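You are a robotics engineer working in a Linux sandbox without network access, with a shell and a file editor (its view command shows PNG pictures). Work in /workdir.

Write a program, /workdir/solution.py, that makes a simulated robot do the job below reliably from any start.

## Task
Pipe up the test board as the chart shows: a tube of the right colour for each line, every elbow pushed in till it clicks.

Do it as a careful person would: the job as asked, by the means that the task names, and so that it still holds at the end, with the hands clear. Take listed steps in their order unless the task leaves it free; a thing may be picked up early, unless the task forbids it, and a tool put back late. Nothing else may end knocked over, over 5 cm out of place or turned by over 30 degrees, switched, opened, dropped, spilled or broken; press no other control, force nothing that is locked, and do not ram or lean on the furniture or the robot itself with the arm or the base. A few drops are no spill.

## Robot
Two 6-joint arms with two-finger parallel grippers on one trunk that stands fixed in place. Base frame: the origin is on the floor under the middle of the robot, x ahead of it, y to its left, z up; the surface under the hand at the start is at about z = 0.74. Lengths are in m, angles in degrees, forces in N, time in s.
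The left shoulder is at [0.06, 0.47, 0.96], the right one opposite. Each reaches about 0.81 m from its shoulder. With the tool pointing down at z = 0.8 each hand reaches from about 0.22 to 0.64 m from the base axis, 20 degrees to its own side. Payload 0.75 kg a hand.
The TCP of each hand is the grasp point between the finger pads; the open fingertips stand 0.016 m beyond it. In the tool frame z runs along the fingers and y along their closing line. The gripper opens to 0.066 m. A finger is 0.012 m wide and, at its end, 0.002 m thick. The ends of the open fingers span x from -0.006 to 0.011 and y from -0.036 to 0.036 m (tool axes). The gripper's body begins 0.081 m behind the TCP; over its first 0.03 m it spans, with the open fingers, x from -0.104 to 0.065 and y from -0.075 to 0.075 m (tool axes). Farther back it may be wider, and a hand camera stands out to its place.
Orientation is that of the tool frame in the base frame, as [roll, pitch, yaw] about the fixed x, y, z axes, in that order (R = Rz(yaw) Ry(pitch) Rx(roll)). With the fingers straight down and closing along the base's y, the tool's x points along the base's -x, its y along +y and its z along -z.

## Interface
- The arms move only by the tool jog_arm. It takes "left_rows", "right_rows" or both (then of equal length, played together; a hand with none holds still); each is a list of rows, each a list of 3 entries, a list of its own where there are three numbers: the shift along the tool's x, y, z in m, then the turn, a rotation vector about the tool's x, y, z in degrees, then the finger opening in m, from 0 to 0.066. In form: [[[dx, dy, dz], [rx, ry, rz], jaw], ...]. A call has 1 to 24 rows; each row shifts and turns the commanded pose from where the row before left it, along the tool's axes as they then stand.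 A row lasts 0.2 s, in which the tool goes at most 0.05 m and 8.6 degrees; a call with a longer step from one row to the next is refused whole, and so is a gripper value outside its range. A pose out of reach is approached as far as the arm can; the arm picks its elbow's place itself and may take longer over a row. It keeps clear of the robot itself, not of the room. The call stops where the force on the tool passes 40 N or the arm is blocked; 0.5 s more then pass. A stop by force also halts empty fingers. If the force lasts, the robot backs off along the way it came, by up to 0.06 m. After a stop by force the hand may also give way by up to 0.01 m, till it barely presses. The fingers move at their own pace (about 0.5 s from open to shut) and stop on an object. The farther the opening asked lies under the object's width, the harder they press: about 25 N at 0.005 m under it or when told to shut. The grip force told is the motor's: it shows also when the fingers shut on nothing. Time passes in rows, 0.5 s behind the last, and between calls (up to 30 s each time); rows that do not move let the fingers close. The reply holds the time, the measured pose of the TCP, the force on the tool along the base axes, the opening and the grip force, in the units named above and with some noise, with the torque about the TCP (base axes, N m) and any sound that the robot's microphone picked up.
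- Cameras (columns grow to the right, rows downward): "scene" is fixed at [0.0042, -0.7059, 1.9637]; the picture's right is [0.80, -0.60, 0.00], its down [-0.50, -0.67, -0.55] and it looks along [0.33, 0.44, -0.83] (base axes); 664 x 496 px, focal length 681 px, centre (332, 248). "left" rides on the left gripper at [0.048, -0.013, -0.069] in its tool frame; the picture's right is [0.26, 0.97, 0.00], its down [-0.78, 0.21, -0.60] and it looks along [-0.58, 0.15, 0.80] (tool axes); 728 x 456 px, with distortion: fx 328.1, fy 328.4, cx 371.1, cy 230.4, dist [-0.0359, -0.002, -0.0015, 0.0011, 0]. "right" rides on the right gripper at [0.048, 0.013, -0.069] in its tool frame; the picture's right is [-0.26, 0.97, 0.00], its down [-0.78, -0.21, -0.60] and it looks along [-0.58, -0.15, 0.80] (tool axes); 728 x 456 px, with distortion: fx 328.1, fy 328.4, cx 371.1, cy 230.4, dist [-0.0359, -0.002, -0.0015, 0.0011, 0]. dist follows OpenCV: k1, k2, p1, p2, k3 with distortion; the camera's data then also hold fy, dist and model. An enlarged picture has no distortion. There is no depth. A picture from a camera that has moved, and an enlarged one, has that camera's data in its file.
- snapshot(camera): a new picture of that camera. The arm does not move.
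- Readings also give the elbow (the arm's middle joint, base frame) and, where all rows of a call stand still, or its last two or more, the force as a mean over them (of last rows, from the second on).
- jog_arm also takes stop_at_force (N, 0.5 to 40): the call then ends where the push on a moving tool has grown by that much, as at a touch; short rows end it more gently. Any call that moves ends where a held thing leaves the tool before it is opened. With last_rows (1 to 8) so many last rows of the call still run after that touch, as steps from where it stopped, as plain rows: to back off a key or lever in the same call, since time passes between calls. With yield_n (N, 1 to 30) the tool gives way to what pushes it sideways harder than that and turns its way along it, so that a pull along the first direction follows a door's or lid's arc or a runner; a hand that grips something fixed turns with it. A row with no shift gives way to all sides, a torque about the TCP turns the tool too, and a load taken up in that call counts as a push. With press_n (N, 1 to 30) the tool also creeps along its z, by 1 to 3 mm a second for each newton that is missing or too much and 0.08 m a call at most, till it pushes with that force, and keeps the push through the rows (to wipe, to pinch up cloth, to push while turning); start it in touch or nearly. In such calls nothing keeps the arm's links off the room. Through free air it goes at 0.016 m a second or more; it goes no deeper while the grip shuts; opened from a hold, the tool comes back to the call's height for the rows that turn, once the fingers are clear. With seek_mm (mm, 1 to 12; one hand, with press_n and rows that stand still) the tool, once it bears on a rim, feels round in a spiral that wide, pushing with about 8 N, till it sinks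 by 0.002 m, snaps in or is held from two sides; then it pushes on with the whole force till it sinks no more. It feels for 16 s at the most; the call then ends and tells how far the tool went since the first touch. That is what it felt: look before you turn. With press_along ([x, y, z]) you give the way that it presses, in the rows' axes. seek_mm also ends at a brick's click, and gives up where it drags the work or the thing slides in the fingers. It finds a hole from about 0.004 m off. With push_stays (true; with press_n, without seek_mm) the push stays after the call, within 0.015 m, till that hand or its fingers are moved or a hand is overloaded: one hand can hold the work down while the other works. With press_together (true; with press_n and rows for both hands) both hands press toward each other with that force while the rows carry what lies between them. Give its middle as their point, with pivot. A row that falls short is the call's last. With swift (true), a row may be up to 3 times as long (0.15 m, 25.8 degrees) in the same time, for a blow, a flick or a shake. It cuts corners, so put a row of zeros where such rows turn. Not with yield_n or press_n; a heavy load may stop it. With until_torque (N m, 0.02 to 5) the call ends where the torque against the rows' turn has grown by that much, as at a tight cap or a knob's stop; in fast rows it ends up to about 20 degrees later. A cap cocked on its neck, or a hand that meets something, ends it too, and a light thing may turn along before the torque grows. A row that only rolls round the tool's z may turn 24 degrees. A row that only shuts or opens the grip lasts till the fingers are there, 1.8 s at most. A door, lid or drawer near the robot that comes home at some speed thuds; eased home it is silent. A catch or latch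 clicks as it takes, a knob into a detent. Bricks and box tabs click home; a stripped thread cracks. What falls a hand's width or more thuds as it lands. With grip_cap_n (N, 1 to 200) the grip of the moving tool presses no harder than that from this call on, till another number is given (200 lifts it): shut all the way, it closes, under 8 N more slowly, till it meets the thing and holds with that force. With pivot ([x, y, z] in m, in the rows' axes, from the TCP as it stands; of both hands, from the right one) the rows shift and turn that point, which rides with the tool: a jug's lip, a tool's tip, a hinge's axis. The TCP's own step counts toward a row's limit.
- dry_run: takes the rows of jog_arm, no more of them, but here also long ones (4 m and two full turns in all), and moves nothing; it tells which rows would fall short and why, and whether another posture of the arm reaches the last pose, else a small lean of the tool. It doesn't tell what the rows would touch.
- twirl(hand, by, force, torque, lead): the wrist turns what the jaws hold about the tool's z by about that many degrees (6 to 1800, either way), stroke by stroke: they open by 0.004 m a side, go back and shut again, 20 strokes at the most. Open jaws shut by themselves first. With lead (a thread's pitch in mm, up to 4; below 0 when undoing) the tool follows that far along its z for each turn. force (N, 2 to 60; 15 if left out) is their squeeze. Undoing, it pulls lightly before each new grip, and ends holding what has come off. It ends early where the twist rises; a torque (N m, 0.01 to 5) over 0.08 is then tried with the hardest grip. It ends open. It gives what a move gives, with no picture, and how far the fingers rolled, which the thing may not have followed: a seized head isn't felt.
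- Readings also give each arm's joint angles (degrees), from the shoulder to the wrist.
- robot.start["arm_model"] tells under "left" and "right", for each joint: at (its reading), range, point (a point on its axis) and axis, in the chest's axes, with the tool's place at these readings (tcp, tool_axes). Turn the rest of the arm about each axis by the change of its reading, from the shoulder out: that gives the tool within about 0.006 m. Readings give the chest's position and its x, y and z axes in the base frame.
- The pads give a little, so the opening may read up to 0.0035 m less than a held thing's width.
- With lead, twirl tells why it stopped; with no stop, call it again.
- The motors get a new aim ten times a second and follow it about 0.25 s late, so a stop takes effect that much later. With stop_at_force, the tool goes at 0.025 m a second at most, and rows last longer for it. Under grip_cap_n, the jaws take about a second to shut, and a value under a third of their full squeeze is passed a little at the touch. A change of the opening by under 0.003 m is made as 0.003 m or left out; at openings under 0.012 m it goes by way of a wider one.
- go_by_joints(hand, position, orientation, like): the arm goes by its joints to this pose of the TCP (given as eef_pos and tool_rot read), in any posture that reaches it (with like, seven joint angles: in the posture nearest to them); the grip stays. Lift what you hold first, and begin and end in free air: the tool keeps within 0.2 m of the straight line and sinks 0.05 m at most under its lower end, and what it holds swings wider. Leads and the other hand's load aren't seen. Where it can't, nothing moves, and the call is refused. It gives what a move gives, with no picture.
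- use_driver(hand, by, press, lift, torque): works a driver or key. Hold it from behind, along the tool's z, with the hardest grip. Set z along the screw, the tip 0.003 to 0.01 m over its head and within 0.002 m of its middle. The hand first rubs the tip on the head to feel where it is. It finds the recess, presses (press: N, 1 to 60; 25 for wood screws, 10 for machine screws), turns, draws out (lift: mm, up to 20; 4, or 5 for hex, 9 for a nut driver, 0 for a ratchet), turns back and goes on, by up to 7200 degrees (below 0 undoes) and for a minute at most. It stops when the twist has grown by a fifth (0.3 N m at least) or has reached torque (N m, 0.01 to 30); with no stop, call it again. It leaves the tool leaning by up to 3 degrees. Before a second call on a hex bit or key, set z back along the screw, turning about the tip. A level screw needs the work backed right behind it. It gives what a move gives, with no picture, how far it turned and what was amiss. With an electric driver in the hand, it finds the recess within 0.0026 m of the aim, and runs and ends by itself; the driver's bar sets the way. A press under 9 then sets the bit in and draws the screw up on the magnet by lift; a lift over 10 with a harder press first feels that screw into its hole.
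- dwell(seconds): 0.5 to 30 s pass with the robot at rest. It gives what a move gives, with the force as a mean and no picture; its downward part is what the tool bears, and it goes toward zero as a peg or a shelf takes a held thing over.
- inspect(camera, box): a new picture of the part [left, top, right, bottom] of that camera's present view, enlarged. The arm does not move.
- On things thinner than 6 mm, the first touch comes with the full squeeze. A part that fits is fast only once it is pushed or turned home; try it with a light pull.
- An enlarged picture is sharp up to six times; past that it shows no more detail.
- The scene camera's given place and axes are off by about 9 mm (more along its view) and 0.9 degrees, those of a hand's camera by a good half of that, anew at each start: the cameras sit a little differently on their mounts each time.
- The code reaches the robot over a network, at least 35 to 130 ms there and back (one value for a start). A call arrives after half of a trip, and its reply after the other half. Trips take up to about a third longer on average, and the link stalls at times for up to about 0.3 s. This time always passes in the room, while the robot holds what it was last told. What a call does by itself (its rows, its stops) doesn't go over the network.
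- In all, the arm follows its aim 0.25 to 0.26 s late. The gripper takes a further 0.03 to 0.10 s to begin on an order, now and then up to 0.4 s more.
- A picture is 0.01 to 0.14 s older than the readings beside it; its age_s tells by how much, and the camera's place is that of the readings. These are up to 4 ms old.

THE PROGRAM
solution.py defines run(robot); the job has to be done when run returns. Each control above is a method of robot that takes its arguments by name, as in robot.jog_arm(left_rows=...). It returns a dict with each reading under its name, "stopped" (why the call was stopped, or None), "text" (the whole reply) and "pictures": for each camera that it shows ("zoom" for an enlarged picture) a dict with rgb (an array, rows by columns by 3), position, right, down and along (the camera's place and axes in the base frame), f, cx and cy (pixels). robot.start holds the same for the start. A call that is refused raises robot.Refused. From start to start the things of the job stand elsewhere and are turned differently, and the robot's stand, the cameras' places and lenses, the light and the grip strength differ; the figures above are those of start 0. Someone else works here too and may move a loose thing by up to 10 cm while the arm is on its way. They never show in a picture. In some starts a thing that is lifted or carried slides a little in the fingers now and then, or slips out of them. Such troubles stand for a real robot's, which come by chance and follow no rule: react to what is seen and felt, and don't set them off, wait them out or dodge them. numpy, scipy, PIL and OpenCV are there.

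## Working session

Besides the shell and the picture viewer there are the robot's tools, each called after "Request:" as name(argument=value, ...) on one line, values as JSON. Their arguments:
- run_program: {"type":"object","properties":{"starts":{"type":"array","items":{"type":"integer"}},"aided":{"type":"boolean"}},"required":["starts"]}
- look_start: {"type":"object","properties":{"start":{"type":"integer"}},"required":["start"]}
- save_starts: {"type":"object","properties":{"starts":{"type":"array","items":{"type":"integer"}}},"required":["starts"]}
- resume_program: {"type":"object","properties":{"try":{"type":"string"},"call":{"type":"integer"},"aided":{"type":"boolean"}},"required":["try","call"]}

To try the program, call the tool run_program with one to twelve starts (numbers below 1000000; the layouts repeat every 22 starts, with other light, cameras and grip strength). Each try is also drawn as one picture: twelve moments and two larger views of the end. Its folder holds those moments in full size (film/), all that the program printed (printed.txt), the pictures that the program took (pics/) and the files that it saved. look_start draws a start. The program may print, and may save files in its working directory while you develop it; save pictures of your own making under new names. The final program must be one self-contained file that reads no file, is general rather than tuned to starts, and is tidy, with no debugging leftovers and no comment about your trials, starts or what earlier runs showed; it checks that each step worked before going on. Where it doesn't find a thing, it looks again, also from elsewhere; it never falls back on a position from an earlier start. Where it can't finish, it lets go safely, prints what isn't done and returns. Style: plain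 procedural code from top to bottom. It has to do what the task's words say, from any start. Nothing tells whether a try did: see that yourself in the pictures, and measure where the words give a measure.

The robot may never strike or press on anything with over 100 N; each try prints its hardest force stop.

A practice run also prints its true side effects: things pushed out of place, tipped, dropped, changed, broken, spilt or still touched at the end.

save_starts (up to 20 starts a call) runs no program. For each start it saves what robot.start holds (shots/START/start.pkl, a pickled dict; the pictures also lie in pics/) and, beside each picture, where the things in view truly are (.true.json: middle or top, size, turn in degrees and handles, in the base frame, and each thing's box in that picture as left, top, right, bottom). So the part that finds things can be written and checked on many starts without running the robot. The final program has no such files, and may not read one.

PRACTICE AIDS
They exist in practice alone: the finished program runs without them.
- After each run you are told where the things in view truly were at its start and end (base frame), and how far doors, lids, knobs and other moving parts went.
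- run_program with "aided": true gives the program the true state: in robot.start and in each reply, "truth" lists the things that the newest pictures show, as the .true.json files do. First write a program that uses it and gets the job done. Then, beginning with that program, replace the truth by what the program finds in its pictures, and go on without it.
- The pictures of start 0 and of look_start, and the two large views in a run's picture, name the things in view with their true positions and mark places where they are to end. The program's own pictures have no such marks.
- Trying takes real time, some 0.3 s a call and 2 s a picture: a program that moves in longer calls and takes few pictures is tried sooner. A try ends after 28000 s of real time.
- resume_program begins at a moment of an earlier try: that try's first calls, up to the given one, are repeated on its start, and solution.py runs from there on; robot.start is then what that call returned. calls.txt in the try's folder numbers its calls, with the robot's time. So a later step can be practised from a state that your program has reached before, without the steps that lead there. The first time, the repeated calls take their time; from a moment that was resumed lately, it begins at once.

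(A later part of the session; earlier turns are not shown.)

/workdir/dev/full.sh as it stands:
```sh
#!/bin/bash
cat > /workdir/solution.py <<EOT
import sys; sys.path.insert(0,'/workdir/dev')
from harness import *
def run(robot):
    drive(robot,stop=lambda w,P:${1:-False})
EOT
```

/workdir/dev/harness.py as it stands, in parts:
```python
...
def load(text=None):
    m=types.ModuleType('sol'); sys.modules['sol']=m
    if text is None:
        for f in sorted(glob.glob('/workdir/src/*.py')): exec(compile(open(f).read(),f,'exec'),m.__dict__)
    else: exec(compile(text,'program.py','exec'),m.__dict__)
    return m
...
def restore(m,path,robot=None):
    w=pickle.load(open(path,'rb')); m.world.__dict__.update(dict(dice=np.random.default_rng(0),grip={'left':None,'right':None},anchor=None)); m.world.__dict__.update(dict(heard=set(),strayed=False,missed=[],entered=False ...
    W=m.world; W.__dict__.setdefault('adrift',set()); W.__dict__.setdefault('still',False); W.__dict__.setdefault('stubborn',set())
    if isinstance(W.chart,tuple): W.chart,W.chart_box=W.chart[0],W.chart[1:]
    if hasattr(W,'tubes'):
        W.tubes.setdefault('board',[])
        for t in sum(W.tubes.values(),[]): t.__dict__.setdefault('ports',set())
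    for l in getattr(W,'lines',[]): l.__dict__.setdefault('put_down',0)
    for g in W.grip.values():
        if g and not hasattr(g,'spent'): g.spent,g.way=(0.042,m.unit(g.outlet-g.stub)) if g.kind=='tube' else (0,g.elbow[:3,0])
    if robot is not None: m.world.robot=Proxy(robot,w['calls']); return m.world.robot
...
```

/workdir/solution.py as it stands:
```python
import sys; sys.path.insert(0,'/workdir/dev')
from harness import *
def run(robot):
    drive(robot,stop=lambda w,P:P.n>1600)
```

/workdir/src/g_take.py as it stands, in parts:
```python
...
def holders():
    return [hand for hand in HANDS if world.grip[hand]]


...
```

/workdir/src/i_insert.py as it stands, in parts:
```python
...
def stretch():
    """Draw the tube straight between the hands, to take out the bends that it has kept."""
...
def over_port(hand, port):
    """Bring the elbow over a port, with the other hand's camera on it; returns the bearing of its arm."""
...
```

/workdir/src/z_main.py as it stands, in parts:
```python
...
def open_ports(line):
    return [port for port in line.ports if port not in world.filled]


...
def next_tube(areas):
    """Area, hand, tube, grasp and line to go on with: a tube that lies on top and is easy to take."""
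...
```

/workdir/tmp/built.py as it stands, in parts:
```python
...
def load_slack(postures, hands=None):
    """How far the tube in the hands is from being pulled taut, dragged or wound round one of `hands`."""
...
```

```bash
cd /workdir && cat src/i_insert.py src/y_note.py
```

```text
# ---------------------------------------------------------------- pushing an elbow home

STIFFNESS = np.array([240, 240, 240, 90, 90, 30])  # of the joints, in N m per radian
BEARINGS = np.arange(0, 360, 5) * DEG
LEANS = np.array([30, 35, 40]) * DEG


def seatings(hand, port, elbow):
    """Tool poses that seat an elbow, held as given, in a port, one for each bearing of its arm; and their costs."""
    seats = frame(turn(2, BEARINGS) @ turn(0, np.pi), seat_of(port))
    poses = seats @ inverse(elbow)
    q, costs = posture_cost(hand, poses)
    middles, radii = arm_balls(hand, q, 0.026)
    gaps = room_distance(middles) - radii
    costs = 3 * (costs + posture_cost(hand, shifted(poses, 0.05 * UP))[1]) + 300 * np.maximum(0, 0.012 - gaps[:, FINGER_BALLS:].min(axis=1))
    for other in (other for line in world.lines if port in line.ports for other in line.ports if other != port):
        chord = seat_of(other) - place(seats, OUTLET)
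        if other in world.filled:
            costs += 100 * np.maximum(0, length(chord + 0.05 * UP) - SPAN + 0.01)
        costs += 4 * np.maximum(0, -np.sum(unit(chord) * seats[:, :3, 0], axis=1) - 0.3)
    tube = place(seats, np.linspace([0.01, 0, 0], [0.07, 0, 0], 13))
    for other in PORTS:
        if other != port:
            near = np.exp(-(length((tube - mouth(other))[..., :2]) / 0.015) ** 2) * np.linspace(1, 0.3, 13)
            costs = costs + (1 if other in world.filled else 5) * near.max(axis=1)
    return poses, np.where(gaps.min(axis=1) > -0.002, costs, np.inf)


def seating_cost(hand, port, elbow):
    """How hard it is to seat an elbow, held as given, going by the better of the bearings."""
    return np.minimum(np.sort(seatings(hand, port, elbow)[1])[:8], 10).mean()


def stretch():
    """Draw the tube straight between the hands, to take out the bends that it has kept."""
    draw = world.dice
    middles, rot = draw.uniform([0.33, -0.06, 0.92], [0.5, 0.06, 1.15], (20000, 3)), Rotation.random(20000, random_state=draw).as_matrix()
    poses, costs = {}, 0
    for hand, way in zip(HANDS, (0, np.pi)):
        awry = draw.normal(0, 0.3, (20000, 3)) * [0, 1, 1]
        end = frame(rot @ turn(2, way), middles) @ frame(turn(0, draw.uniform(-np.pi, np.pi, 20000)), (0.0015 - TAUT / 2, 0, 0))
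        poses[hand] = end @ frame(Rotation.from_rotvec(awry).as_matrix()) @ inverse(frame(origin=OUTLET)) @ inverse(world.grip[hand].elbow)
        costs = costs + 2 * length(awry) ** 2
    world.span = TAUT
    try:
        go_to_first(best_postures(poses, costs), "straighten the tube", stride=0.025)
    finally:
        world.span = SPAN


def over_port(hand, port):
    """Bring the elbow over a port, with the other hand's camera on it; returns the bearing of its arm."""
    poses, costs = seatings(hand, port, world.grip[hand].elbow)

    def choices():
        for n in np.argsort(costs + restlessness(len(costs)))[:30]:
            if np.isfinite(costs[n]):
                q = solve_joints(hand, shifted(poses[n], (SEATED + 0.04) * UP))[0]
                points = np.vstack([place(forward(hand, q) @ world.grip[hand].elbow, CORE[2:6]), mouth(port) + 0.006 * AROUND * FLAT])
                views = view_postures(OTHER[hand], points[:8], 0.21, [camera_at(hand, q)[:3, 3]], 35, {hand: q})
                for _, goals in itertools.islice(views, 1):
                    yield n, goals
    return BEARINGS[go_to_first(choices(), "port " + port, stride=0.03)]


def aligned_on(view, port):
    """A view, shifted so that the port's ring is exactly where the board's plan has it."""
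    if view is not None:
        rings = find_rings(view, frame(origin=mouth(port)), 0.016, 0.016, 0.0004)
        note("ring", view.hand, rings[length(rings) < 0.004] * 1000)
        for ring in rings[length(rings) < 0.004][:1]:
            view.pose = shifted(view.pose, -ring)
    return view


def stem_tip(hand, port):
    """Where the tip of the held elbow's stem is, from a port's mouth."""
    return place(held_elbow(hand), STEM_TIP) - mouth(port)


def upright(hand, port, offset):
    """The tool pose that holds the elbow upright with the stem's tip at `offset` from a port's mouth."""
    elbow = frame(turn(2, world.bearing) @ turn(0, np.pi), mouth(port) + offset + STEM_TIP[2] * UP)
    return elbow @ inverse(world.grip[hand].elbow)


def bear(hand, pose, force):
    """Bring the tool to a pose and have the held elbow's stem bear there with a force."""
    q, further = (solve_joints(hand, shifted(pose, way * unit(force)))[0] for way in (0, 0.002))
    flex = slopes(hand, q, place(world.grip[hand].elbow, STEM_TIP)) @ force / STIFFNESS
    lead = stiction(hand, q) * np.clip((further - joints(hand)) / (0.15 * DEG), -1, 1) * np.any(force)
    send({hand: (q - world.offset[hand] + sag(hand, q) + lead + flex)[None]}, stride=0.004, rest=1)
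    check_grips()


def press(hand, port, offset, force):
    """Hold the elbow upright with the stem's tip at `offset` from a port's mouth, and push with a force."""
    bear(hand, upright(hand, port, offset), force)
    note("press", offset * 1000, force, "tip", stem_tip(hand, port) * 1000, world.reply[hand + "_ft_force"])


def see_at_port(hand, port):
    """Measure where the held elbow is from a port, with both cameras."""
    middle = (mouth(port) + held_elbow(hand)[:3, 3]) / 2
    see_held(hand, [aligned_on(close_up(side, middle, 0.04), port) for side in HANDS])


def hover(hand, port, height):
    """Bring the stem's tip just over a port."""
    for _ in range(4):
        glide(hand, upright(hand, port, height * UP), stride=0.006)
        if length(stem_tip(hand, port) - height * UP) < 0.0015:
            break


def brush_aside(hand, port):
    """Circle round a port with the stem, to push away any tube that runs over it; wider on later visits."""
    hover(hand, port, 0.004)
    ways = turn(2, world.dice.uniform(0, 2 * np.pi) + np.arange(0, 400, 30) * DEG)[:, :, 0]
    wide = (world.visits[port] > 1) & (room_distance(mouth(port) + 0.018 * ways + 0.003 * UP) > 0.005)
    spots = np.where(wide, 0.018, 0.011)[:, None] * ways + 0.003 * UP
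    spots = np.vstack([spots, spots[-1] + 0.004 * UP, 0.006 * UP])
    q, margin = solve_joints(hand, np.array([upright(hand, port, spot) for spot in spots]))
    note("hover", stem_tip(hand, port) * 1000)
    follow({hand: q[margin > -2 * DEG]}, stride=0.006)
    note("brushed", stem_tip(hand, port) * 1000)


def feel_for_bore(hand, port, stray):
    """Set the stem down on a port and slide it to and fro till it sinks in."""
    hover(hand, port, 0.002)
    note("above", np.zeros(3), stem_tip(hand, port) * 1000)
    press(hand, port, stem_tip(hand, port) * FLAT, -3 * UP)
    rim = -0.0022
    for sweep in range(5):
        tip = stem_tip(hand, port)
        if tip[2] < rim:
            if length(tip[:2]) > 0.0045:
                break
            for force in (8, 12):
                press(hand, port, stem_tip(hand, port), -force * UP)
            tip = stem_tip(hand, port)
            if tip[2] < -0.0052:
                return True
            rim = tip[2]
        if sweep == 4 or tip[2] > 0.002 and sweep > 1:
            break
        through = world.dice.normal(0, stray * (sweep > 0), 3) * FLAT
        way = unit(through - tip * FLAT) * (length(tip[:2]) > 0.0015 or sweep > 0)
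        press(hand, port, through + 0.001 * way + min(tip[2], 0) * UP, 1.5 * way - 4.5 * UP)
    return False


def enter(hand, port):
    """Put the held elbow's stem into the mouth of a port; True if it went in."""
    world.bearing = over_port(hand, port)
    see_held(hand, views_of_held(hand))
    world.entered = True
    world.visits[port] += 1
    for attempt in range(3):
        glide(hand, upright(hand, port, 0.014 * UP), stride=0.01)
        see_at_port(hand, port)
        brush_aside(hand, port)
        if feel_for_bore(hand, port, 0.001 + 0.0004 * attempt):
            return True
        if not lift_off(hand, port):
            break
    return False


def is_in_bore(hand, port):
    tip = stem_tip(hand, port)
    return -SEATED - 0.0015 < tip[2] < -0.002 and length(tip[:2]) < 0.005 and angle_between(held_elbow(hand)[:3, 2], -UP) < 11 * DEG


def push_home(hand, port):
    """Push straight down with a growing force till the elbow clicks; where it sticks, look and right it."""
    for attempt, forces in enumerate(((14, 17), (12, 16, 20), (16, 20, 24))[:2 + (world.visits[port] > 2)]):
        if attempt or length(stem_tip(hand, port)[:2]) > 0.0015:
            see_at_port(hand, port)
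            note("righted", attempt, stem_tip(hand, port) * 1000, held_elbow(hand)[:2, 2] / DEG)
        over = stem_tip(hand, port) * FLAT
        for force in forces:
            if "snap" in world.heard or not is_in_bore(hand, port):
                return
            press(hand, port, over + stem_tip(hand, port)[2] * UP, -force * UP)
        if "snap" in world.heard:
            return
        bear(hand, tool(hand), 0 * UP)


def lift_off(hand, port):
    """Draw the held elbow straight up till its stem is clear of a port; False if it sticks."""
    for force in (5, 8, 11, 14, 17, 20):
        if stem_tip(hand, port)[2] < 0.002:
            bear(hand, tool(hand), force * UP)
            note("pull", force, stem_tip(hand, port) * 1000)
    return stem_tip(hand, port)[2] > 0


def release(hand):
    """Let go of an elbow that is in a port, and lift the hand off it."""
    if world.grip[hand]:
        bear(hand, tool(hand), 0 * UP)
    world.grip[hand] = None
    set_jaw(hand, 0.026)
    draw_back(hand, 0.05 * UP)


def back_out(hand, port):
    """Take an elbow that has not clicked away from its port; where it sticks, leave it to be gripped anew."""
    if lift_off(hand, port):
        world.entered = False
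        draw_back(hand, 0.035 * UP)
    else:
        release(hand)


def take_again(hand, port):
    """Take an elbow again that may have been left standing in its port."""
    try:
        elbow, tube = find_elbow(hand, seat_of(port), 0.015, 40)
    except Setback:
        world.entered = False
        raise
    if elbow[2, 2] > -0.95 or length(place(elbow, STEM_TIP) - mouth(port)) > 0.016:
        world.entered = False
        raise Setback(f"the elbow has come out of port {port}")
    world.bearing = np.arctan2(elbow[1, 0], elbow[0, 0])
    take_standing(hand, elbow, tube)


def seat(hand, port):
    """Put the held elbow into a port, push it home and let go of it; or go on with that where it broke off."""
    if not world.entered:
        world.heard.discard("snap")
        if enter(hand, port):
            push_home(hand, port)
    elif not world.grip[hand] and "snap" not in world.heard:
        take_again(hand, port)
        push_home(hand, port)
    if "snap" not in world.heard:
        back_out(hand, port)
        raise Setback(f"the elbow did not click into port {port}")
    release(hand)
    world.filled.add(port)
    world.entered = False
    world.anchor = None if world.filled.issuperset(world.line.ports) else seat_of(port)


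def note(*words, views=None, elbow=None, image=None, keep=None):
    import draw, pickle
    robot = world.robot
    if not hasattr(robot, "say"):
        return print(*words)
    robot.say(*[np.round(w, 4) if isinstance(w, (float, np.floating, np.ndarray)) else w for w in words])
    if views:
        cv2.imwrite(f"n{robot.n:04d}_{words[0]}.jpg", np.hstack([draw.overlay(v, elbow) for v in views]))
        pickle.dump(([dict(vars(v), rgb=cv2.imencode(".jpg", v.rgb, [1, 97, cv2.IMWRITE_JPEG_SAMPLING_FACTOR, 0x111111])[1]) for v in views], elbow, world.colour),
                    open(f"v{robot.n:04d}_{words[0]}.pkl", "wb"))
    if keep:
        pickle.dump(([dict(vars(v), rgb=cv2.imencode(".jpg", v.rgb, [1, 97, cv2.IMWRITE_JPEG_SAMPLING_FACTOR, 0x111111])[1]) for v in keep], set(world.filled), None),
                    open(f"v{robot.n:04d}_{words[0]}.pkl", "wb"))
    if image is not None:
        cv2.imwrite(f"n{robot.n:04d}_{words[0]}.jpg", image)


def trouble():
    import sys, traceback
    e = sys.exc_info()[1]
    return e if isinstance(e, Setback) else "CRASH " + traceback.format_exc()


def checkpoint():
    import harness, sys
    robot = world.robot
    if hasattr(robot, "say"):
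        robot.say("== step", {h: g and g.kind for h, g in world.grip.items()}, "anchor" * (world.anchor is not None), len(world.filled))
        harness.save(sys.modules["sol"], f"cp{robot.n:04d}.pkl")
        robot.steps += 1
        if robot.stop():
            raise SystemError("dev stop")
```

```bash
cd /workdir && cat src/z_main.py
```

```text
# ---------------------------------------------------------------- the job

def park(hand):
    travel(hand, tool_pose([0.33, -0.42 * SIDE[hand], 1.02], 10 * DEG, 0, 0))


def make_room(hand):
    """Draw a hand back to its own side, turning it as little as may be."""
    if -SIDE[hand] * tool(hand)[1, 3] < 0.25:
        spots = world.dice.uniform([0.25, 0.25, 0.95], [0.45, 0.4, 1.15], (300, 3)) * [1, -SIDE[hand], 1]
        poses = forward(hand, reach_with_wrist(hand, spots, joints(hand)[3:] * world.dice.uniform(0.6, 1, (300, 3))))
        go_to_first(best_postures({hand: poses}, np.zeros(300)), "make room")


def body_option(hand, port):
    """The grip on an elbow's body; the grasps with which the hand can seat it in a port are the cheapest."""
    grasps = body_grasps(np.append(LEANS, np.array([-25, 20, 55, 70, 90, 110]) * DEG))
    costs = np.array([seating_cost(hand, port, inverse(grasp)) for grasp in grasps[:len(LEANS)]])
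    return "body", grasps, np.append(np.minimum(costs - costs.min(), 2), [2.5] * (len(grasps) - len(LEANS)))


def reach_cost(hand, port):
    return min(seating_cost(hand, port, inverse(grasp)) for grasp in body_grasps(LEANS))


def can_seat(hand, port):
    """Whether a hand holds the elbow so that it can well be seated in a port."""
    grip = world.grip[hand]
    return grip.kind == "body" and seating_cost(hand, port, grip.elbow) < reach_cost(hand, port) + 2


def take_other_end(taker):
    """Let the tube hang straight down from the other hand, and take its lower elbow by the stem."""
    world.hanging = world.hanging * UP
    make_room(taker)
    bring_outlet(OTHER[taker], meeting_points(4000), 0, "let the tube hang")
    take_free_end(taker, [stem_option()], True)


def take_first_end(picker, inserter, port):
    """Pass a tube that has just been picked up to the other hand: by the near elbow, or failing that the far one."""
    taker, free = OTHER[picker], world.anchor is None
    if free and world.mishaps in (2, 4, 5):
        return take_other_end(taker)
    options = [body_option(inserter, port)] if taker == inserter and (world.mishaps < 3 or not free) else []
    present(picker)
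    take_free_end(taker, options + [stem_option()] * (free or taker != inserter), False)
    let_go(picker)


def open_ports(line):
    return [port for port in line.ports if port not in world.filled]


def in_order(lines):
    """The lines, those first whose ports would be covered by the tubes of the others."""
    ends = np.array([[PORTS[port] for port in line.ports] for line in lines])
    chords = np.linspace(ends[:, 0], ends[:, 1], 20, axis=1)
    covers = np.exp(-(length(chords[:, None, None] - ends[:, :, None]).min(axis=-1) / 0.03) ** 2).sum(axis=-1)
    return [lines[n] for n in np.argsort(covers.sum(axis=1) - covers.sum(axis=0))]


def open_lines():
    """The lines still to do; those whose tube had to be put down come last."""
    return sorted((line for line in world.lines if open_ports(line)), key=lambda line: line.put_down)


def next_tube(areas):
    """Area, hand, tube, grasp and line to go on with: a tube that lies on top and is easy to take."""
    options, lines = [], open_lines()
    for area in areas:
        tubes = world.tubes[area]
        for tube, hand in itertools.product(tubes, pickers(area)):
            wanted = [line for line in lines if line.colour == tube.colour and tube.ports == world.filled & set(line.ports)]
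            aside = np.abs(place(inverse(world.board), tube.line)[:, 0]).min()
            if wanted and (area != "board" or tube.ports or aside < 0.15 and tube.colour in world.strayed):
                grasp = tube_grasp(hand, tube, tubes)
                cost = (min(grasp.cost, 50) + 4 * burden(tube, tubes) + max(0, -tube.score - 5) + 0.5 * lines.index(wanted[0])
                        + sum(length(tube.line - spot).min() < 0.01 for spot in world.missed))
                if area == "board":
                    cost += min(reach_cost(hand, open_ports(wanted[0])[0]), 6) if tube.ports else 30 * aside
                options.append((cost, (area, hand, tube, grasp, wanted[0])))
    return min(options, key=lambda option: option[0], default=(0, None))[1]


def choose_tube():
    """Look for the next tube: first over the board if one may have come to lie there, then on the sides."""
    if world.strayed or "pop" in world.heard or any(len(open_ports(line)) == 1 for line in world.lines):
        survey("board")
        choice = next_tube(["board"])
        if choice:
            return choice
        world.strayed = set()
    while True:
        for area in sorted(world.unsure):
            survey(area)
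            world.unsure.discard(area)
        choice = next_tube(HANDS)
        if not choice:
            world.unsure, world.strayed = set(HANDS), set(COLOURS)
            raise Setback("no tube was found for a line")
        if choice[0] == world.last_survey:
            return choice
        world.unsure.add(choice[0])


def fetch_tube():
    """Choose the next tube and its line, and pick it up."""
    world.anchor = None
    area, hand, tube, grasp, line = choose_tube()
    world.line, world.colour, world.last_survey, world.stretched, world.steps = line, line.colour, None, False, 0
    line.inserter = min(HANDS, key=lambda side: sum(reach_cost(side, port) for port in open_ports(line))
                        - 3 * (side == hand and bool(tube.ports)))
    line.ports.sort(key=lambda port: length(mouth(port)[:2] - [0.35, 0]))
    note("next", hand, line, grasp.cost, burden(tube, world.tubes[area]))
    world.missed.append(grasp.path[grasp.at] if np.isfinite(grasp.cost) else tube.line[0])
    park(OTHER[hand])
    if world.mishaps % 4 == 3 or not unrack(hand, tube):
        if not np.isfinite(grasp.cost):
            raise Setback("the tube lies out of reach")
        world.anchor = next((seat_of(port) for port in tube.ports), None)
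        pick(hand, grasp)
        world.tubes[area] = [other for other in world.tubes[area] if other is not tube]
        world.strayed.discard(line.colour)
    world.missed.pop()


def start_afresh():
    """Put down a tube with which there is no getting on."""
    world.line.put_down += 1
    if world.entered or world.mishaps > 8:
        world.entered = False
        world.strayed.add(world.colour)
        for hand in holders():
            let_go(hand)
    if len(holders()) == 2:
        give_up_end(world.line.inserter)
    for hand in holders():
        put_down(hand)


def next_step():
    """Do what comes next, going by what the hands hold."""
    check_grips()
    for hand in HANDS:
        if not world.grip[hand] and room_gaps(arm_balls(hand, joints(hand))) < 0.015:
            draw_back(hand, 0.04 * UP)
    if not holders() and not world.entered:
        return fetch_tube()
    world.steps += 1
    inserter, helper, port = world.line.inserter, OTHER[world.line.inserter], open_ports(world.line)[0]
    pinching = [hand for hand in holders() if world.grip[hand].kind == "tube"]
    if world.entered and (world.mishaps < 8 or "snap" in world.heard):
        seat(inserter, port)
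    elif world.mishaps > (2 if pinching and world.anchor is not None else 5) or world.steps > 30:
        start_afresh()
    elif pinching and len(holders()) == 2:
        give_up_end(pinching[0])
    elif pinching:
        take_first_end(pinching[0], inserter, port)
    elif holders() == [helper]:
        take_over(inserter, *body_option(inserter, port))
    elif len(holders()) == 2:
        if not world.stretched:
            world.stretched = True
            stretch()
        if can_seat(inserter, port) and world.mishaps < 2:
            seat(inserter, port)
        else:
            give_up_end(inserter)
    elif can_seat(inserter, port) and world.anchor is None:
        take_other_end(helper)
    elif can_seat(inserter, port) and world.mishaps != 3:
        seat(inserter, port)
    elif world.grip[inserter].kind == "body" and (world.anchor is not None or world.mishaps < 2):
        take_over(helper, *stem_option())
    else:
        take_other_end(helper)


def begin(robot):
    start = robot.start
    world.robot = robot
    world.shoulder = {hand: np.round(start["chest position"], 3) + start["arm_model"][hand]["point"][1] for hand in HANDS}
    world.offset = {hand: np.zeros(6) for hand in HANDS}
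    world.mount = {hand: nominal_mount(hand) for hand in HANDS}
    world.calibration = np.zeros(31)
    world.board = frame(turn(2, -np.pi / 2), [0.46, -0.03, TABLE_Z + PORT_HEIGHT])
    world.chart, world.chart_box = chart_pose(world.board, np.zeros(3)), ((-0.36, -0.17, -0.3), (0.36, 0.15, 0.03))
    world.read = {}
    world.dice = np.random.default_rng(0)
    world.grip = {hand: None for hand in HANDS}
    world.tubes = {area: [] for area in HANDS + ("board",)}
    world.unsure, world.last_survey, world.strayed, world.missed = set(HANDS), None, set(), []
    world.lines, world.line, world.filled, world.entered = [], None, set(), False
    world.visits = dict.fromkeys(PORTS, 0)
    world.anchor, world.span, world.heard, world.mishaps = None, SPAN, set(), 0
    take_readings(start)
    world.command, world.adrift = dict(world.read), set(HANDS)
    world.jaw = {hand: JAW_OPEN for hand in HANDS}
    world.camera_bias = {hand: start["pictures"][hand]["position"] - (tool(hand) @ world.mount[hand])[:3, 3]
                         for hand in HANDS}
    world.lens = {hand: make_view(hand, start["pictures"][hand]) for hand in HANDS}


def prepare():
    """Calibrate the arms and read the chart."""
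    for tries_left in (2, 1, 0):
        try:
            calibrate()
            world.lines = in_order(read_chart())
            return
        except TROUBLES:
            note("SETBACK", trouble())
            world.mishaps += 1
            if not tries_left:
                raise


def work():
    """Take step after step till all lines are done; after a setback, go on from where things stand."""
    world.mishaps = 0
    for _ in range(300):
        checkpoint()
        try:
            if not open_lines() and "pop" not in world.heard:
                return
            next_step() if open_lines() else survey("board")
            world.mishaps = 0
        except TROUBLES:
            note("SETBACK", trouble())
            world.mishaps += 1
            if world.mishaps > 20:
                raise
    raise Setback("there were too many setbacks")


def clear_hands():
    """Put down what is still held, and draw both hands back to their sides."""
    for _ in range(3):
        try:
            if holders():
                start_afresh()
            for hand in sorted(HANDS, key=lambda hand: SIDE[hand] * tool(hand)[1, 3]):
                park(hand)
            return
        except TROUBLES:
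            world.mishaps += 5


def run(robot):
    begin(robot)
    try:
        prepare()
        work()
    except TROUBLES as setback:
        left = ", ".join("-".join(line.ports) for line in open_lines()) or "all lines"
        print(f"Not done: {left} ({setback}).")
    clear_hands()
```

```bash
cd /workdir && cat src/h_pick.py
```

```text
# ---------------------------------------------------------------- picking a tube up

PICK_JAW = 0.022


def survey(area):
    """Find the tubes in an area; on a hand's side, first where they were last."""
    aims, known, views = table_points(area, 0.03), world.tubes[area], []
    if known and area != "board":
        lines = np.vstack([tube.line[::3] for tube in known])
        aims = aims[length(aims[:, None, :2] - lines[:, :2]).min(axis=1) < 0.05]
    for hand in pickers(area):
        park(OTHER[hand])
        own = aims[SIDE[hand] * (aims[:, 1] - world.board[1, 3]) < 0.1] if area == "board" else aims
        views += look_over(hand, own, 7 if known or area == "board" else 10)
    if area == "board" and "pop" in world.heard:
        world.heard.discard("pop")
        for line in world.lines:
            maps = [stack_maps(view, [has_colour(view, line.colour)]) for view in views]
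            world.filled -= {port for port in line.ports if evidence(views, maps, seat_of(port)[None])[0].max() < 0.5}
    world.tubes[area] = find_tubes(views, table_points(area, 0.004), 0.064 if area == "board" else 0.04)
    world.last_survey = area
    note("tubes", area, *[f"{tube.colour}:{tube.score:.0f}{'*' * len(tube.ports)}" for tube in world.tubes[area]], keep=views if area == "board" else None)
    if area != "board" and len(world.tubes[area]) < len(known):
        world.tubes[area] = []
        survey(area)


def pickers(area):
    return HANDS if area == "board" else [area]


def tube_balls(tubes):
    """Balls that fill tubes and their elbows."""
    middles = np.vstack([tube.line for tube in tubes])
    return middles, np.concatenate([np.r_[0.014, np.full(len(tube.line) - 2, 0.0025), 0.014] for tube in tubes])


def burden(tube, tubes):
    """How many of the other tubes lie on this one."""
    own, count = tube_balls([tube]), 0
    for other in tubes:
        middles, radii = tube_balls([other])
        offsets = middles - own[0][:, None]
        over = length(offsets[..., :2]) < np.maximum(radii, own[1][:, None]) + 0.002
        count += other is not tube and bool(np.any(over & (offsets[..., 2] > 0.0005)))
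    return count


def finger_costs(hand, poses, jaws, others):
    """How much the balls `others` are in the way of a hand that comes down to poses and closes."""
    gaps = []
    for back, jaw in [(0.04, jaws[0]), (0.02, jaws[0])] + [(0, jaw) for jaw in jaws]:
        gaps.append(ball_gaps(hand_at(hand, backed_off(poses, back), jaw), others))
    return 400 * np.maximum(0, 0.004 - np.min(gaps, axis=0))


def tube_grasp(hand, tube, tubes):
    """The best way to pinch a tube near one of its elbows."""
    line = tube.line.copy()
    line[2:-2] = (line[1:-3] + 2 * line[2:-2] + line[3:-1]) / 4
    choices = []
    for path in [line] if tube.ports else [line, line[::-1]]:
        for n in range(4, min(22, len(path) - 6)):
            along = unit(path[n + 1] - path[n - 1])
            across = unit(np.cross(along, UP))
            pitch, lean, flip, aside = (v.ravel() for v in np.meshgrid(np.arange(-45, 46, 15) * DEG, np.arange(-30, 31, 15) * DEG,
                                                                       [0, np.pi], [0, -0.005, 0.005]))
            rot = np.column_stack([along, across, np.cross(along, across)]) @ turn(0, lean) @ turn(1, pitch) @ turn(2, flip)
            poses = frame(rot, path[n] + aside[:, None] * across - (TIP - 0.007) * rot[..., 2])
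            balls = hand_at(hand, poses, PICK_JAW)
            sunk = np.maximum(0, (floor_under(balls, 0.003) + balls[1] - balls[0][..., 2]).max(axis=1))
            poses = backed_off(poses, sunk / np.maximum(-rot[:, 2, 2], 0.3))
            cost = (abs(STUB + (n - 1) * STEP - 0.045) / (0.012 if tube.ports else 0.025) + 150 * np.abs(aside) + 300 * max(0, 0.04 - length(path[n] - path[0]))
                    + 1.5 * angle_between(path[n + 2] - path[n], path[n] - path[n - 2]) + 1.5 * pitch ** 2 + lean ** 2
                    + 2 * (1 + rot[:, 2, 2]) + 0.3 * (flip > 0) + 150 * sunk + 1500 * np.maximum(0, sunk - 0.006)
                    + posture_cost(hand, poses)[1] + posture_cost(hand, shifted(poses, 0.05 * UP))[1]
                    + sum(1.5 * (length(path[n] - spot) < 0.012) for spot in world.missed))
            middles, radii = tube_balls(tubes)
            foreign = (length(middles - path[n]) > 0.02) | (length(middles[:, None] - path[n - 3:n + 6]).min(axis=1) > 0.002)
            for k in np.argsort(cost)[:4]:
                if np.isfinite(cost[k]):
                    gap = room_gaps(arm_balls(hand, solve_joints(hand, shifted(poses[k], 0.01 * UP))[0], PICK_JAW))
                    total = (cost[k] + 600 * max(0, 0.006 - gap) + world.dice.uniform(0, 0.1 + world.mishaps)
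                             + finger_costs(hand, poses[k], (PICK_JAW, 0.012, 0.004), (middles[foreign], radii[foreign])))
                    choices.append(Record(cost=total, pose=poses[k], path=path, at=n, low=sunk[k] > 0.003))
    return min(choices, key=lambda choice: choice.cost, default=Record(cost=np.inf))


def tube_offset(hand, grasp):
    """How far to the side of the fingers' middle the hand's camera sees the tube; None if it is gone."""
    view = close_up(hand, grasp.path[grasp.at], 0.04)
    if view is None:
        return 0
    shifts = np.arange(-0.008, 0.0081, 0.0005)
    points = grasp.path[grasp.at - 2:grasp.at + 3] + shifts[:, None, None] * grasp.pose[:3, 1]
    depth = np.minimum(thickness([view], world.colour, points)[0], 0.002).mean(axis=1)
    note("offset", shifts[depth.argmax()], depth.max(), image=view.rgb[..., ::-1])
    return shifts[depth.argmax()] if depth.max() > -0.001 else None


def come_down(hand, pose):
    """Go down to a pose, or till the fingertips rest lightly on what is under them."""
    free = world.reply[hand + "_ft_force"][2]
    for _ in range(2):
        glide(hand, pose, stride=0.006)
        push = world.reply[hand + "_ft_force"][2] - free
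        if push > 12:
            glide(hand, shifted(tool(hand), 0.0003 * UP), stride=0.006)
        if push > 6 or tool(hand)[2, 3] < pose[2, 3] + 0.002:
            break


def unrack(hand, tube):
    """Lift one of a tube's elbows out of the hole it stands in and lay it down; False if none stands in one."""
    for end in sorted((tube.line[0], tube.line[-1])[:2 - len(tube.ports)], key=lambda end: -end[2]):
        spot = place(inverse(world.board), end)
        if end[2] > TABLE_Z + 0.028 and (abs(spot[0]) > 0.18 or length((spot - PORT_POINTS) * FLAT).min() < 0.008):
            elbow, points = find_elbow(hand, end, 0.018, 40)
            if elbow[2, 2] < -0.95:
                take_standing(hand, elbow, points)
                try:
                    glide(hand, shifted(tool(hand), 0.024 * UP), stride=0.006)
                    glide(hand, shifted(tool(hand), 0.035 * elbow[:3, 0]), stride=0.01)
                finally:
                    let_go(hand)
                return True
    return False


def pinch(hand, grasp):
    """Pinch a tube where it lies; returns how the hand holds it."""
    set_jaw(hand, PICK_JAW)
    travel(hand, backed_off(grasp.pose, 0.06))
    glide(hand, backed_off(grasp.pose, 0.025), stride=0.02)
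    offset = tube_offset(hand, grasp)
    if offset is None:
        glide(hand, backed_off(grasp.pose, 0.06))
        raise Setback("the tube is no longer where it was")
    pose = shifted(grasp.pose, offset * grasp.pose[:3, 1])
    settle(hand, backed_off(pose, 0.015), 0.002, 2)
    come_down(hand, shifted(pose, -0.002 * grasp.low * UP))
    note("down", place(inverse(pose), tool(hand)[:3, 3]), grasp.low, grasp.cost)
    set_jaw(hand, 0)
    if not 0.001 < opening(hand) < 0.0045:
        let_go(hand)
        raise Setback("the fingers missed the tube")
    stub, before, spot, after = place(inverse(tool(hand)), grasp.path[[0, grasp.at - 1, grasp.at, grasp.at + 1]])
    way = unit(after - before)
    return Record(kind="tube", outlet=spot * [1, 0, 1] + 0.02 * way, way=way, stub=stub, spent=STEP * grasp.at + 0.007)


def peel(hand, way, far):
    """Peel the pinched tube off the table toward its far end, till it hangs from the hand."""
    draw = world.dice.uniform
    glide(hand, shifted(tool(hand), 0.05 * UP), stride=0.015)
    spots = draw([0.3, -0.3, 0], [0.6, 0.3, 0], (3000, 3)) + [0, -0.2 * SIDE[hand], TABLE_Z + 0.33]
    poses = tool_pose(spots, draw(0, 70, 3000) * DEG, outward(hand, far) + draw(-1, 1, 3000), draw(-np.pi, np.pi, 3000))
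    lower, lower_costs = posture_cost(hand, shifted(poses, -0.14 * UP))
    costs = 25 * length((spots - far)[:, :2]) + lower_costs + (poses[:, :3, :3] @ way)[:, 2]
    top = go_to_first(((n, {hand: lower[n]}) for n, _ in best_postures({hand: poses}, costs)), "lift the tube", stride=0.025)
    glide(hand, poses[top], stride=0.02)


def pick(hand, grasp):
    """Pick a tube up; if it will not come, put it back."""
    grip, spot = pinch(hand, grasp), tool(hand)
    try:
        if world.anchor is None:
            peel(hand, grip.way, grasp.path[-1])
        else:
            glide(hand, shifted(spot, 0.05 * UP + 0.025 * unit(world.anchor - spot[:3, 3])), stride=0.01)
    except Setback:
        world.strayed.add(world.colour)
        go({hand: solve_joints(hand, shifted(spot, 0.025 * UP))[0]}, stride=0.02)
        let_go(hand)
        raise
    world.grip[hand], world.hanging = grip, (grip.spent - HANGING - 0.03) * UP
    check_grips()


def present(hand):
    """Hold the tube over the board, with its short end toward the other hand."""
    draw, stub = world.dice.uniform, world.grip[hand].stub
    spots = meeting_points(3000)
    poses = tool_pose(spots, draw(20, 100, 3000) * DEG, outward(hand, spots.mean(axis=0)) + draw(-1, 1, 3000), draw(-np.pi, np.pi, 3000))
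    poses = shifted(poses, spots - place(poses, stub))
    wanted = unit(world.shoulder[OTHER[hand]] - spots.mean(axis=0) + 0.3 * UP)
    costs = 2 * angle_between(poses[:, :3, :3] @ stub - poses[:, :3, 2] * TIP, wanted) ** 2 + restlessness(3000)
    go_to_first(best_postures({hand: poses}, costs - 15 * spots[:, 2] * (world.anchor is not None)), "show the tube", stride=0.025)


def bring_outlet(hand, spots, costs, purpose):
    """Bring the place where the tube leaves a hand to one of the spots, with the tube pointing down."""
    grip = world.grip[hand]
    poses = frame(Rotation.random(len(spots), random_state=world.dice).as_matrix())
    poses = shifted(poses, spots - place(poses, grip.outlet))
    costs = costs + 2 * poses[:, 2, :3] @ grip.way + 2 * np.maximum(0, poses[:, 2, 2] + 0.3) + restlessness(len(spots))
    go_to_first(best_postures({hand: poses}, costs), purpose, stride=0.025)


def give_up_end(hand):
    """Raise the tube well over the board, and let the end that is in one hand drop."""
    draw, spots = world.dice.uniform, meeting_points(1000)
    spots = {OTHER[hand]: spots, hand: spots + draw([-0.1, 0, -0.12], [0.1, 0.2, 0], (1000, 3)) * [1, -SIDE[hand], 1]}
    poses = {side: forward(side, reach_with_wrist(side, spots[side], joints(side)[3:] * draw(0.6, 1, (1000, 3)))) for side in HANDS}
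    go_to_first(best_postures(poses, np.zeros(1000)), None, stride=0.025)
    let_go(hand)


def put_down(hand):
    """Lay the held tube on the hand's side of the table; with one end seated, toward the hand that is to seat the other."""
    draw, side = world.dice.uniform, hand if world.anchor is None else world.line.inserter
    make_room(OTHER[hand])
    if world.anchor is None:
        spots = place(world.board, draw([0.22, 0.02, 0.25], [0.32, 0.1, 0.28], (4000, 3)) * [SIDE[hand], 1, 1])
        bring_outlet(hand, spots, 0, None)
        spots = tool(hand)[:3, 3] * FLAT + draw([-0.16, -0.03, TABLE_Z + 0.045], [-0.1, 0.03, TABLE_Z + 0.06], (2000, 3))
        world.grip[hand] = None
    else:
        spots = world.anchor + draw([-0.15, -0.17, 0.015], [0.1, 0.17, 0.04], (2000, 3))
    poses = forward(hand, reach_with_wrist(hand, spots, joints(hand)[3:] * draw(0.3, 1, (2000, 3))))
    go_to_first(best_postures({hand: poses}, 8 * SIDE[side] * spots[:, 1]), None, stride=0.02)
    let_go(hand)
    if abs(tool(hand)[1, 3] - world.board[1, 3]) < 0.2:
        world.strayed.add(world.colour)
    world.unsure.add(hand)
    world.tubes[hand] = []
```

```bash
cd /workdir && cat dev/fake.py dev/state.py dev/short.py dev/cnt.py dev/build.py; ls runs | tail -15
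```

```text
"""Offline stand-in: the arms follow exactly, pictures are not taken."""
from harness import *
class Fake:
    n=0; steps=0; quiet=False
    def say(s,*a):
        if not s.quiet: print('    ',*a)
def offline(m,cp):
    restore(m,cp); w=m.world; w.robot=Fake(); w.span=m.SPAN
    def follow(paths,**o):
        for h,p in paths.items(): w.read[h]=p[-1]-w.offset[h]
    def set_jaw(h,x): w.jaw[h]=x; w.reply[h+'_opening']=x
    m.follow=follow; m.set_jaw=set_jaw
    return w
def why(m,post,jaws={}):
    w=m.world; both={h:post.get(h,m.joints(h)) for h in m.HANDS}; out={}
    b={h:m.arm_balls(h,both[h],jaws.get(h)) for h in m.HANDS}
    out['arms']=m.ball_gaps(b['left'],b['right'])
    for h in m.HANDS: out['room'+h[0]]=m.room_gaps(b[h]); out['jm'+h[0]]=m.joint_margin(h,both[h])
    hs=[h for h in m.HANDS if w.grip[h]]; ends=[m.outlet(h,both[h]) for h in hs]
    if hs:
        hangs=len(ends)==1 and w.anchor is None
        if len(ends)==1: ends.append(ends[0]+w.hanging if hangs else w.anchor)
        sh=np.linspace(0,1,24); ch=ends[1]-ends[0]; tube=ends[0][...,None,:]+sh[:,None]*ch[...,None,:],0.004+0.015*sh*hangs
        for h in m.HANDS: out['tube'+h[0]]=m.ball_gaps(tube,b[h])
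        for h,way in zip(hs,(1,-1)): out['cone'+h[0]]=np.sum(way*m.unit(ch)*m.forward(h,both[h])[...,:3,2],axis=-1)
        out['span']=m.room_gaps(tube) if hangs else m.length(ch)
    return out
def show(d): return ' '.join(f'{k}={float(np.min(v)):.3f}' for k,v in d.items())
"""the program's state at a call of a try: the last checkpoint, with the readings of the last move"""
from harness import *
def recs(d):
    f=open(d+'/rec.pkl','rb')
    while True:
        try: yield pickle.load(f)
        except EOFError: return
def at(m,run,s,n):
    d=f'/workdir/runs/{run}_start{s}'
    restore(m,[c for c in sorted(glob.glob(d+'/cp*.pkl')) if int(c[-8:-4])<n][-1])
    r=[r for r in recs(d) if r['n']<=n][-1]; m.take_readings(r['r']); m.world.command=r['cmd']; m.note=lambda *a,**k:None
    return d
def last(d,kind,n): return load_views([f for f in sorted(glob.glob(f'{d}/v*_{kind}.pkl')) if int(f.split('/v')[-1][:4])<=n][-1])
"""short.py RUN..: one short line for each tube"""
import sys,re,glob
AB={'elbow was not found':'LOST','did not click':'NOCLICK','force on the tool':'FORCE','slipped out':'slip','no way to take':'notake','did not find its way':'NOBORE','missed the elbow':'missE','held thing':'left','no tube was':'notube','missed the tube':'missT','not where it was':'moved','not in the fingers':'badgrip','out of reach':'reach','no way was found':'noway','blocked':'BLOCK','no free way':'nofree'}
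for pat in sys.argv[1:]:
  for d in sorted(glob.glob(f'/workdir/runs/{pat}*'),key=lambda d:(d.split('/')[-1][:3],int(d.split('start')[-1]))):
    out=[]
    for l in open(d+'/log.txt'):
        m=re.match(r'\[(\d+) \d+s\] +(\S+) ?(.*)',l)
        if not m:
            if re.match(r'\S*(Error|error)',l): out.append(['!!'+l.strip()[:100],'',1])
            continue
        n,k,r=m.groups(); w=None
        if k=='next': w='/ '+r.split()[0][0]+':'+re.search(r"colour='(\w)",r)[1]+re.search(r"ports=(\[.*?\])",r)[1].replace("'",'').replace(' ','')+re.search(r"inserter='(\w)",r)[1]
        elif k=='SETBACK': w=next((v for a,v in AB.items() if a in r),r[:20])
        elif k=='FAULT': w='#'+r
        elif k=='reply:': w='+' if 'snap' in r else 'POP' if "'pop" in r else None
        if w:
            if out and out[-1][0]==w: out[-1][2]+=1
            else: out.append([w,n,1])
    print(d.split('/')[-1],' '.join(w+(f'x{c}' if c>1 else '')+('' if w=='+' else '@'+n) for w,n,c in out))
import sys,re,glob,collections
c=collections.Counter(); per=collections.defaultdict(collections.Counter)
for d in sorted(glob.glob(f'/workdir/runs/{sys.argv[1]}*')):
    state=''
    for l in open(d+'/log.txt'):
        m=re.match(r'\[(\d+) \d+s\] +(\S+) ?(.*)',l)
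        if not m: continue
        n,k,r=m.groups()
        if k=='==': state=''.join(sorted(re.findall(r": '?(\w)",r))).replace('N','')+('+a' if 'anchor' in r else '')
        if k=='SETBACK':
            r=re.sub(r'left|right','H',r); r=re.sub(r'row \d+','row',r); r=re.sub(r'port \w+','port',r)[:58]
            c[r]+=1; per[r][state]+=1
for k,v in c.most_common(): print(v,k,dict(per[k].most_common()))
"""build the self-contained program from the parts"""
import glob,re,ast,sys
text=''.join(open(f).read() for f in sorted(glob.glob('/workdir/src/*.py')) if 'y_note' not in f)
text=''.join(l for l in text.splitlines(True) if not re.match(r'\s+(note\(|checkpoint\(\))',l))
text=re.sub(r'\n{4,}','\n\n\n',text); text=re.sub(r'([^\n])\n\n# ----',r'\1\n\n\n# ----',text)
tree=ast.parse(text)
import builtins
top={n.name for n in tree.body if isinstance(n,(ast.FunctionDef,ast.ClassDef))}|{t.id for n in tree.body if isinstance(n,ast.Assign) for x in n.targets for t in ast.walk(x) if isinstance(t,ast.Name)}
top|={(a.asname or a.name) for n in tree.body if isinstance(n,(ast.Import,ast.ImportFrom)) for a in n.names}
used={n.id for n in ast.walk(tree) if isinstance(n,ast.Name) and isinstance(n.ctx,ast.Load)}
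print('unused:',top-used-{'run'})
for f in tree.body:
    if isinstance(f,ast.FunctionDef):
        st={n.id for n in ast.walk(f) if isinstance(n,ast.Name) and isinstance(n.ctx,ast.Store)}|{a.arg for n in ast.walk(f) if isinstance(n,ast.arguments) for a in n.args+[x for x in (n.kwarg,n.vararg) if x]}|{n.name for n in ast.walk(f) if isinstance(n,(ast.FunctionDef,ast.ExceptHandler)) and n is not f and n.name}
        ld={n.id for n in ast.walk(f) if isinstance(n,ast.Name) and isinstance(n.ctx,ast.Load)}
        if ld-st-top-set(dir(builtins)): print(f.name,'unknown',ld-st-top-set(dir(builtins)))
        if st-ld-{'_'}: print(f.name,'unused local',st-ld-{'_'})
        if st&top: print(f.name,'shadows',st&top)
open(sys.argv[1] if len(sys.argv)>1 else '/workdir/solution.py','w').write(text); print(len(text.splitlines()),'lines, longest',max(map(len,text.splitlines())))
036_start24
036_start25
036_start26
037_start114
037_start115
037_start23
037_start24
037_start25
037_start26
037_start28
037_start29
037_start37
037_start38
037_start39
037_start40
```

```bash
cd /workdir && sed -i 's/strayed=False,missed=\[\]/strayed=set(),missed=[]/; s/    W=m.world; W.__dict__.setdefault(.adrift.,set());/    W=m.world; W.__dict__.setdefault("visits",dict.fromkeys(m.PORTS,0)); W.strayed=W.strayed if isinstance(W.strayed,set) else set(); W.__dict__.setdefault("adrift",set());/' dev/harness.py && grep -n "visits" dev/harness.py | cut -c1-150
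cat > tmp/t.py <<'E'
from state import *
import fake
m=load()
d='/workdir/runs/037_start25'
cps=sorted(glob.glob(d+'/cp*.pkl'))
class R:
    Refused=KeyError; n=0
    def say(s,*a): pass
    def jog_arm(s,**k):
        w=m.world
        for h in m.HANDS:
            if h+'_rows' in k:
                rows=k[h+'_rows']; assert len(rows)<=24
                assert max(np.linalg.norm(r[0]) for r in rows)<0.05 and max(np.linalg.norm(r[1]) for r in rows)<8.6
        s.n+=1
        return dict(stopped=None)
def take(r):
    w=m.world
    for h in m.HANDS: w.read[h]=w.command[h]-m.sag(h,w.command[h])
    return r
for cp in cps[:14]:
    restore(m,cp); w=m.world; w.robot=R(); m.take_readings=take; m.note=lambda *a,**k:None
    st={h:g and g.kind for h,g in w.grip.items()}; t=time.time()
    try:
        if not m.holders():
            c=m.next_tube(m.HANDS); print(cp[-10:],st,'next',c and (c[0],c[3].cost,c[4].colour),round(time.time()-t,1))
        elif len(m.holders())==2:
            m.stretch(); print(cp[-10:],st,'stretch',w.robot.n,round(time.time()-t,1), [m.load_slack({})])
            p=m.open_ports(w.line)[0]; b=m.over_port(w.line.inserter,p); print(' over',b,w.robot.n)
        else: print(cp[-10:],st)
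    except m.Setback as e: print(cp[-10:],st,e)
E
dev/py tmp/t.py
```

```text
33:    W=m.world; W.__dict__.setdefault("visits",dict.fromkeys(m.PORTS,0)); W.strayed=W.strayed if isinstance(W.strayed,set) else set(); W.__dict__.se
cp0079.pkl {'left': None, 'right': None} next None 0.0
cp0136.pkl {'left': None, 'right': 'tube'}
cp0168.pkl {'left': None, 'right': 'tube'}
cp0191.pkl {'left': 'body', 'right': None}
cp0218.pkl {'left': 'body', 'right': 'stem'} stretch 1 0.1 [array(1.)]
 over 5.759586531581287 2
cp0239.pkl {'left': None, 'right': 'stem'}
cp0254.pkl {'left': 'body', 'right': None}
cp0273.pkl {'left': None, 'right': None} next ('right', np.float64(1.0915760352277952), 'green') 2.2
cp0302.pkl {'left': None, 'right': 'tube'}
cp0346.pkl {'left': 'stem', 'right': None}
cp0359.pkl {'left': None, 'right': 'body'}
cp0393.pkl {'left': 'stem', 'right': 'body'} stretch 1 0.1 [array(1.)]
 over 5.846852994181004 3
cp0413.pkl {'left': 'stem', 'right': None}
cp0429.pkl {'left': None, 'right': 'body'}
```

```bash
cd /workdir && bash dev/full.sh "P.n>2300"
```

```text
(no output)
```

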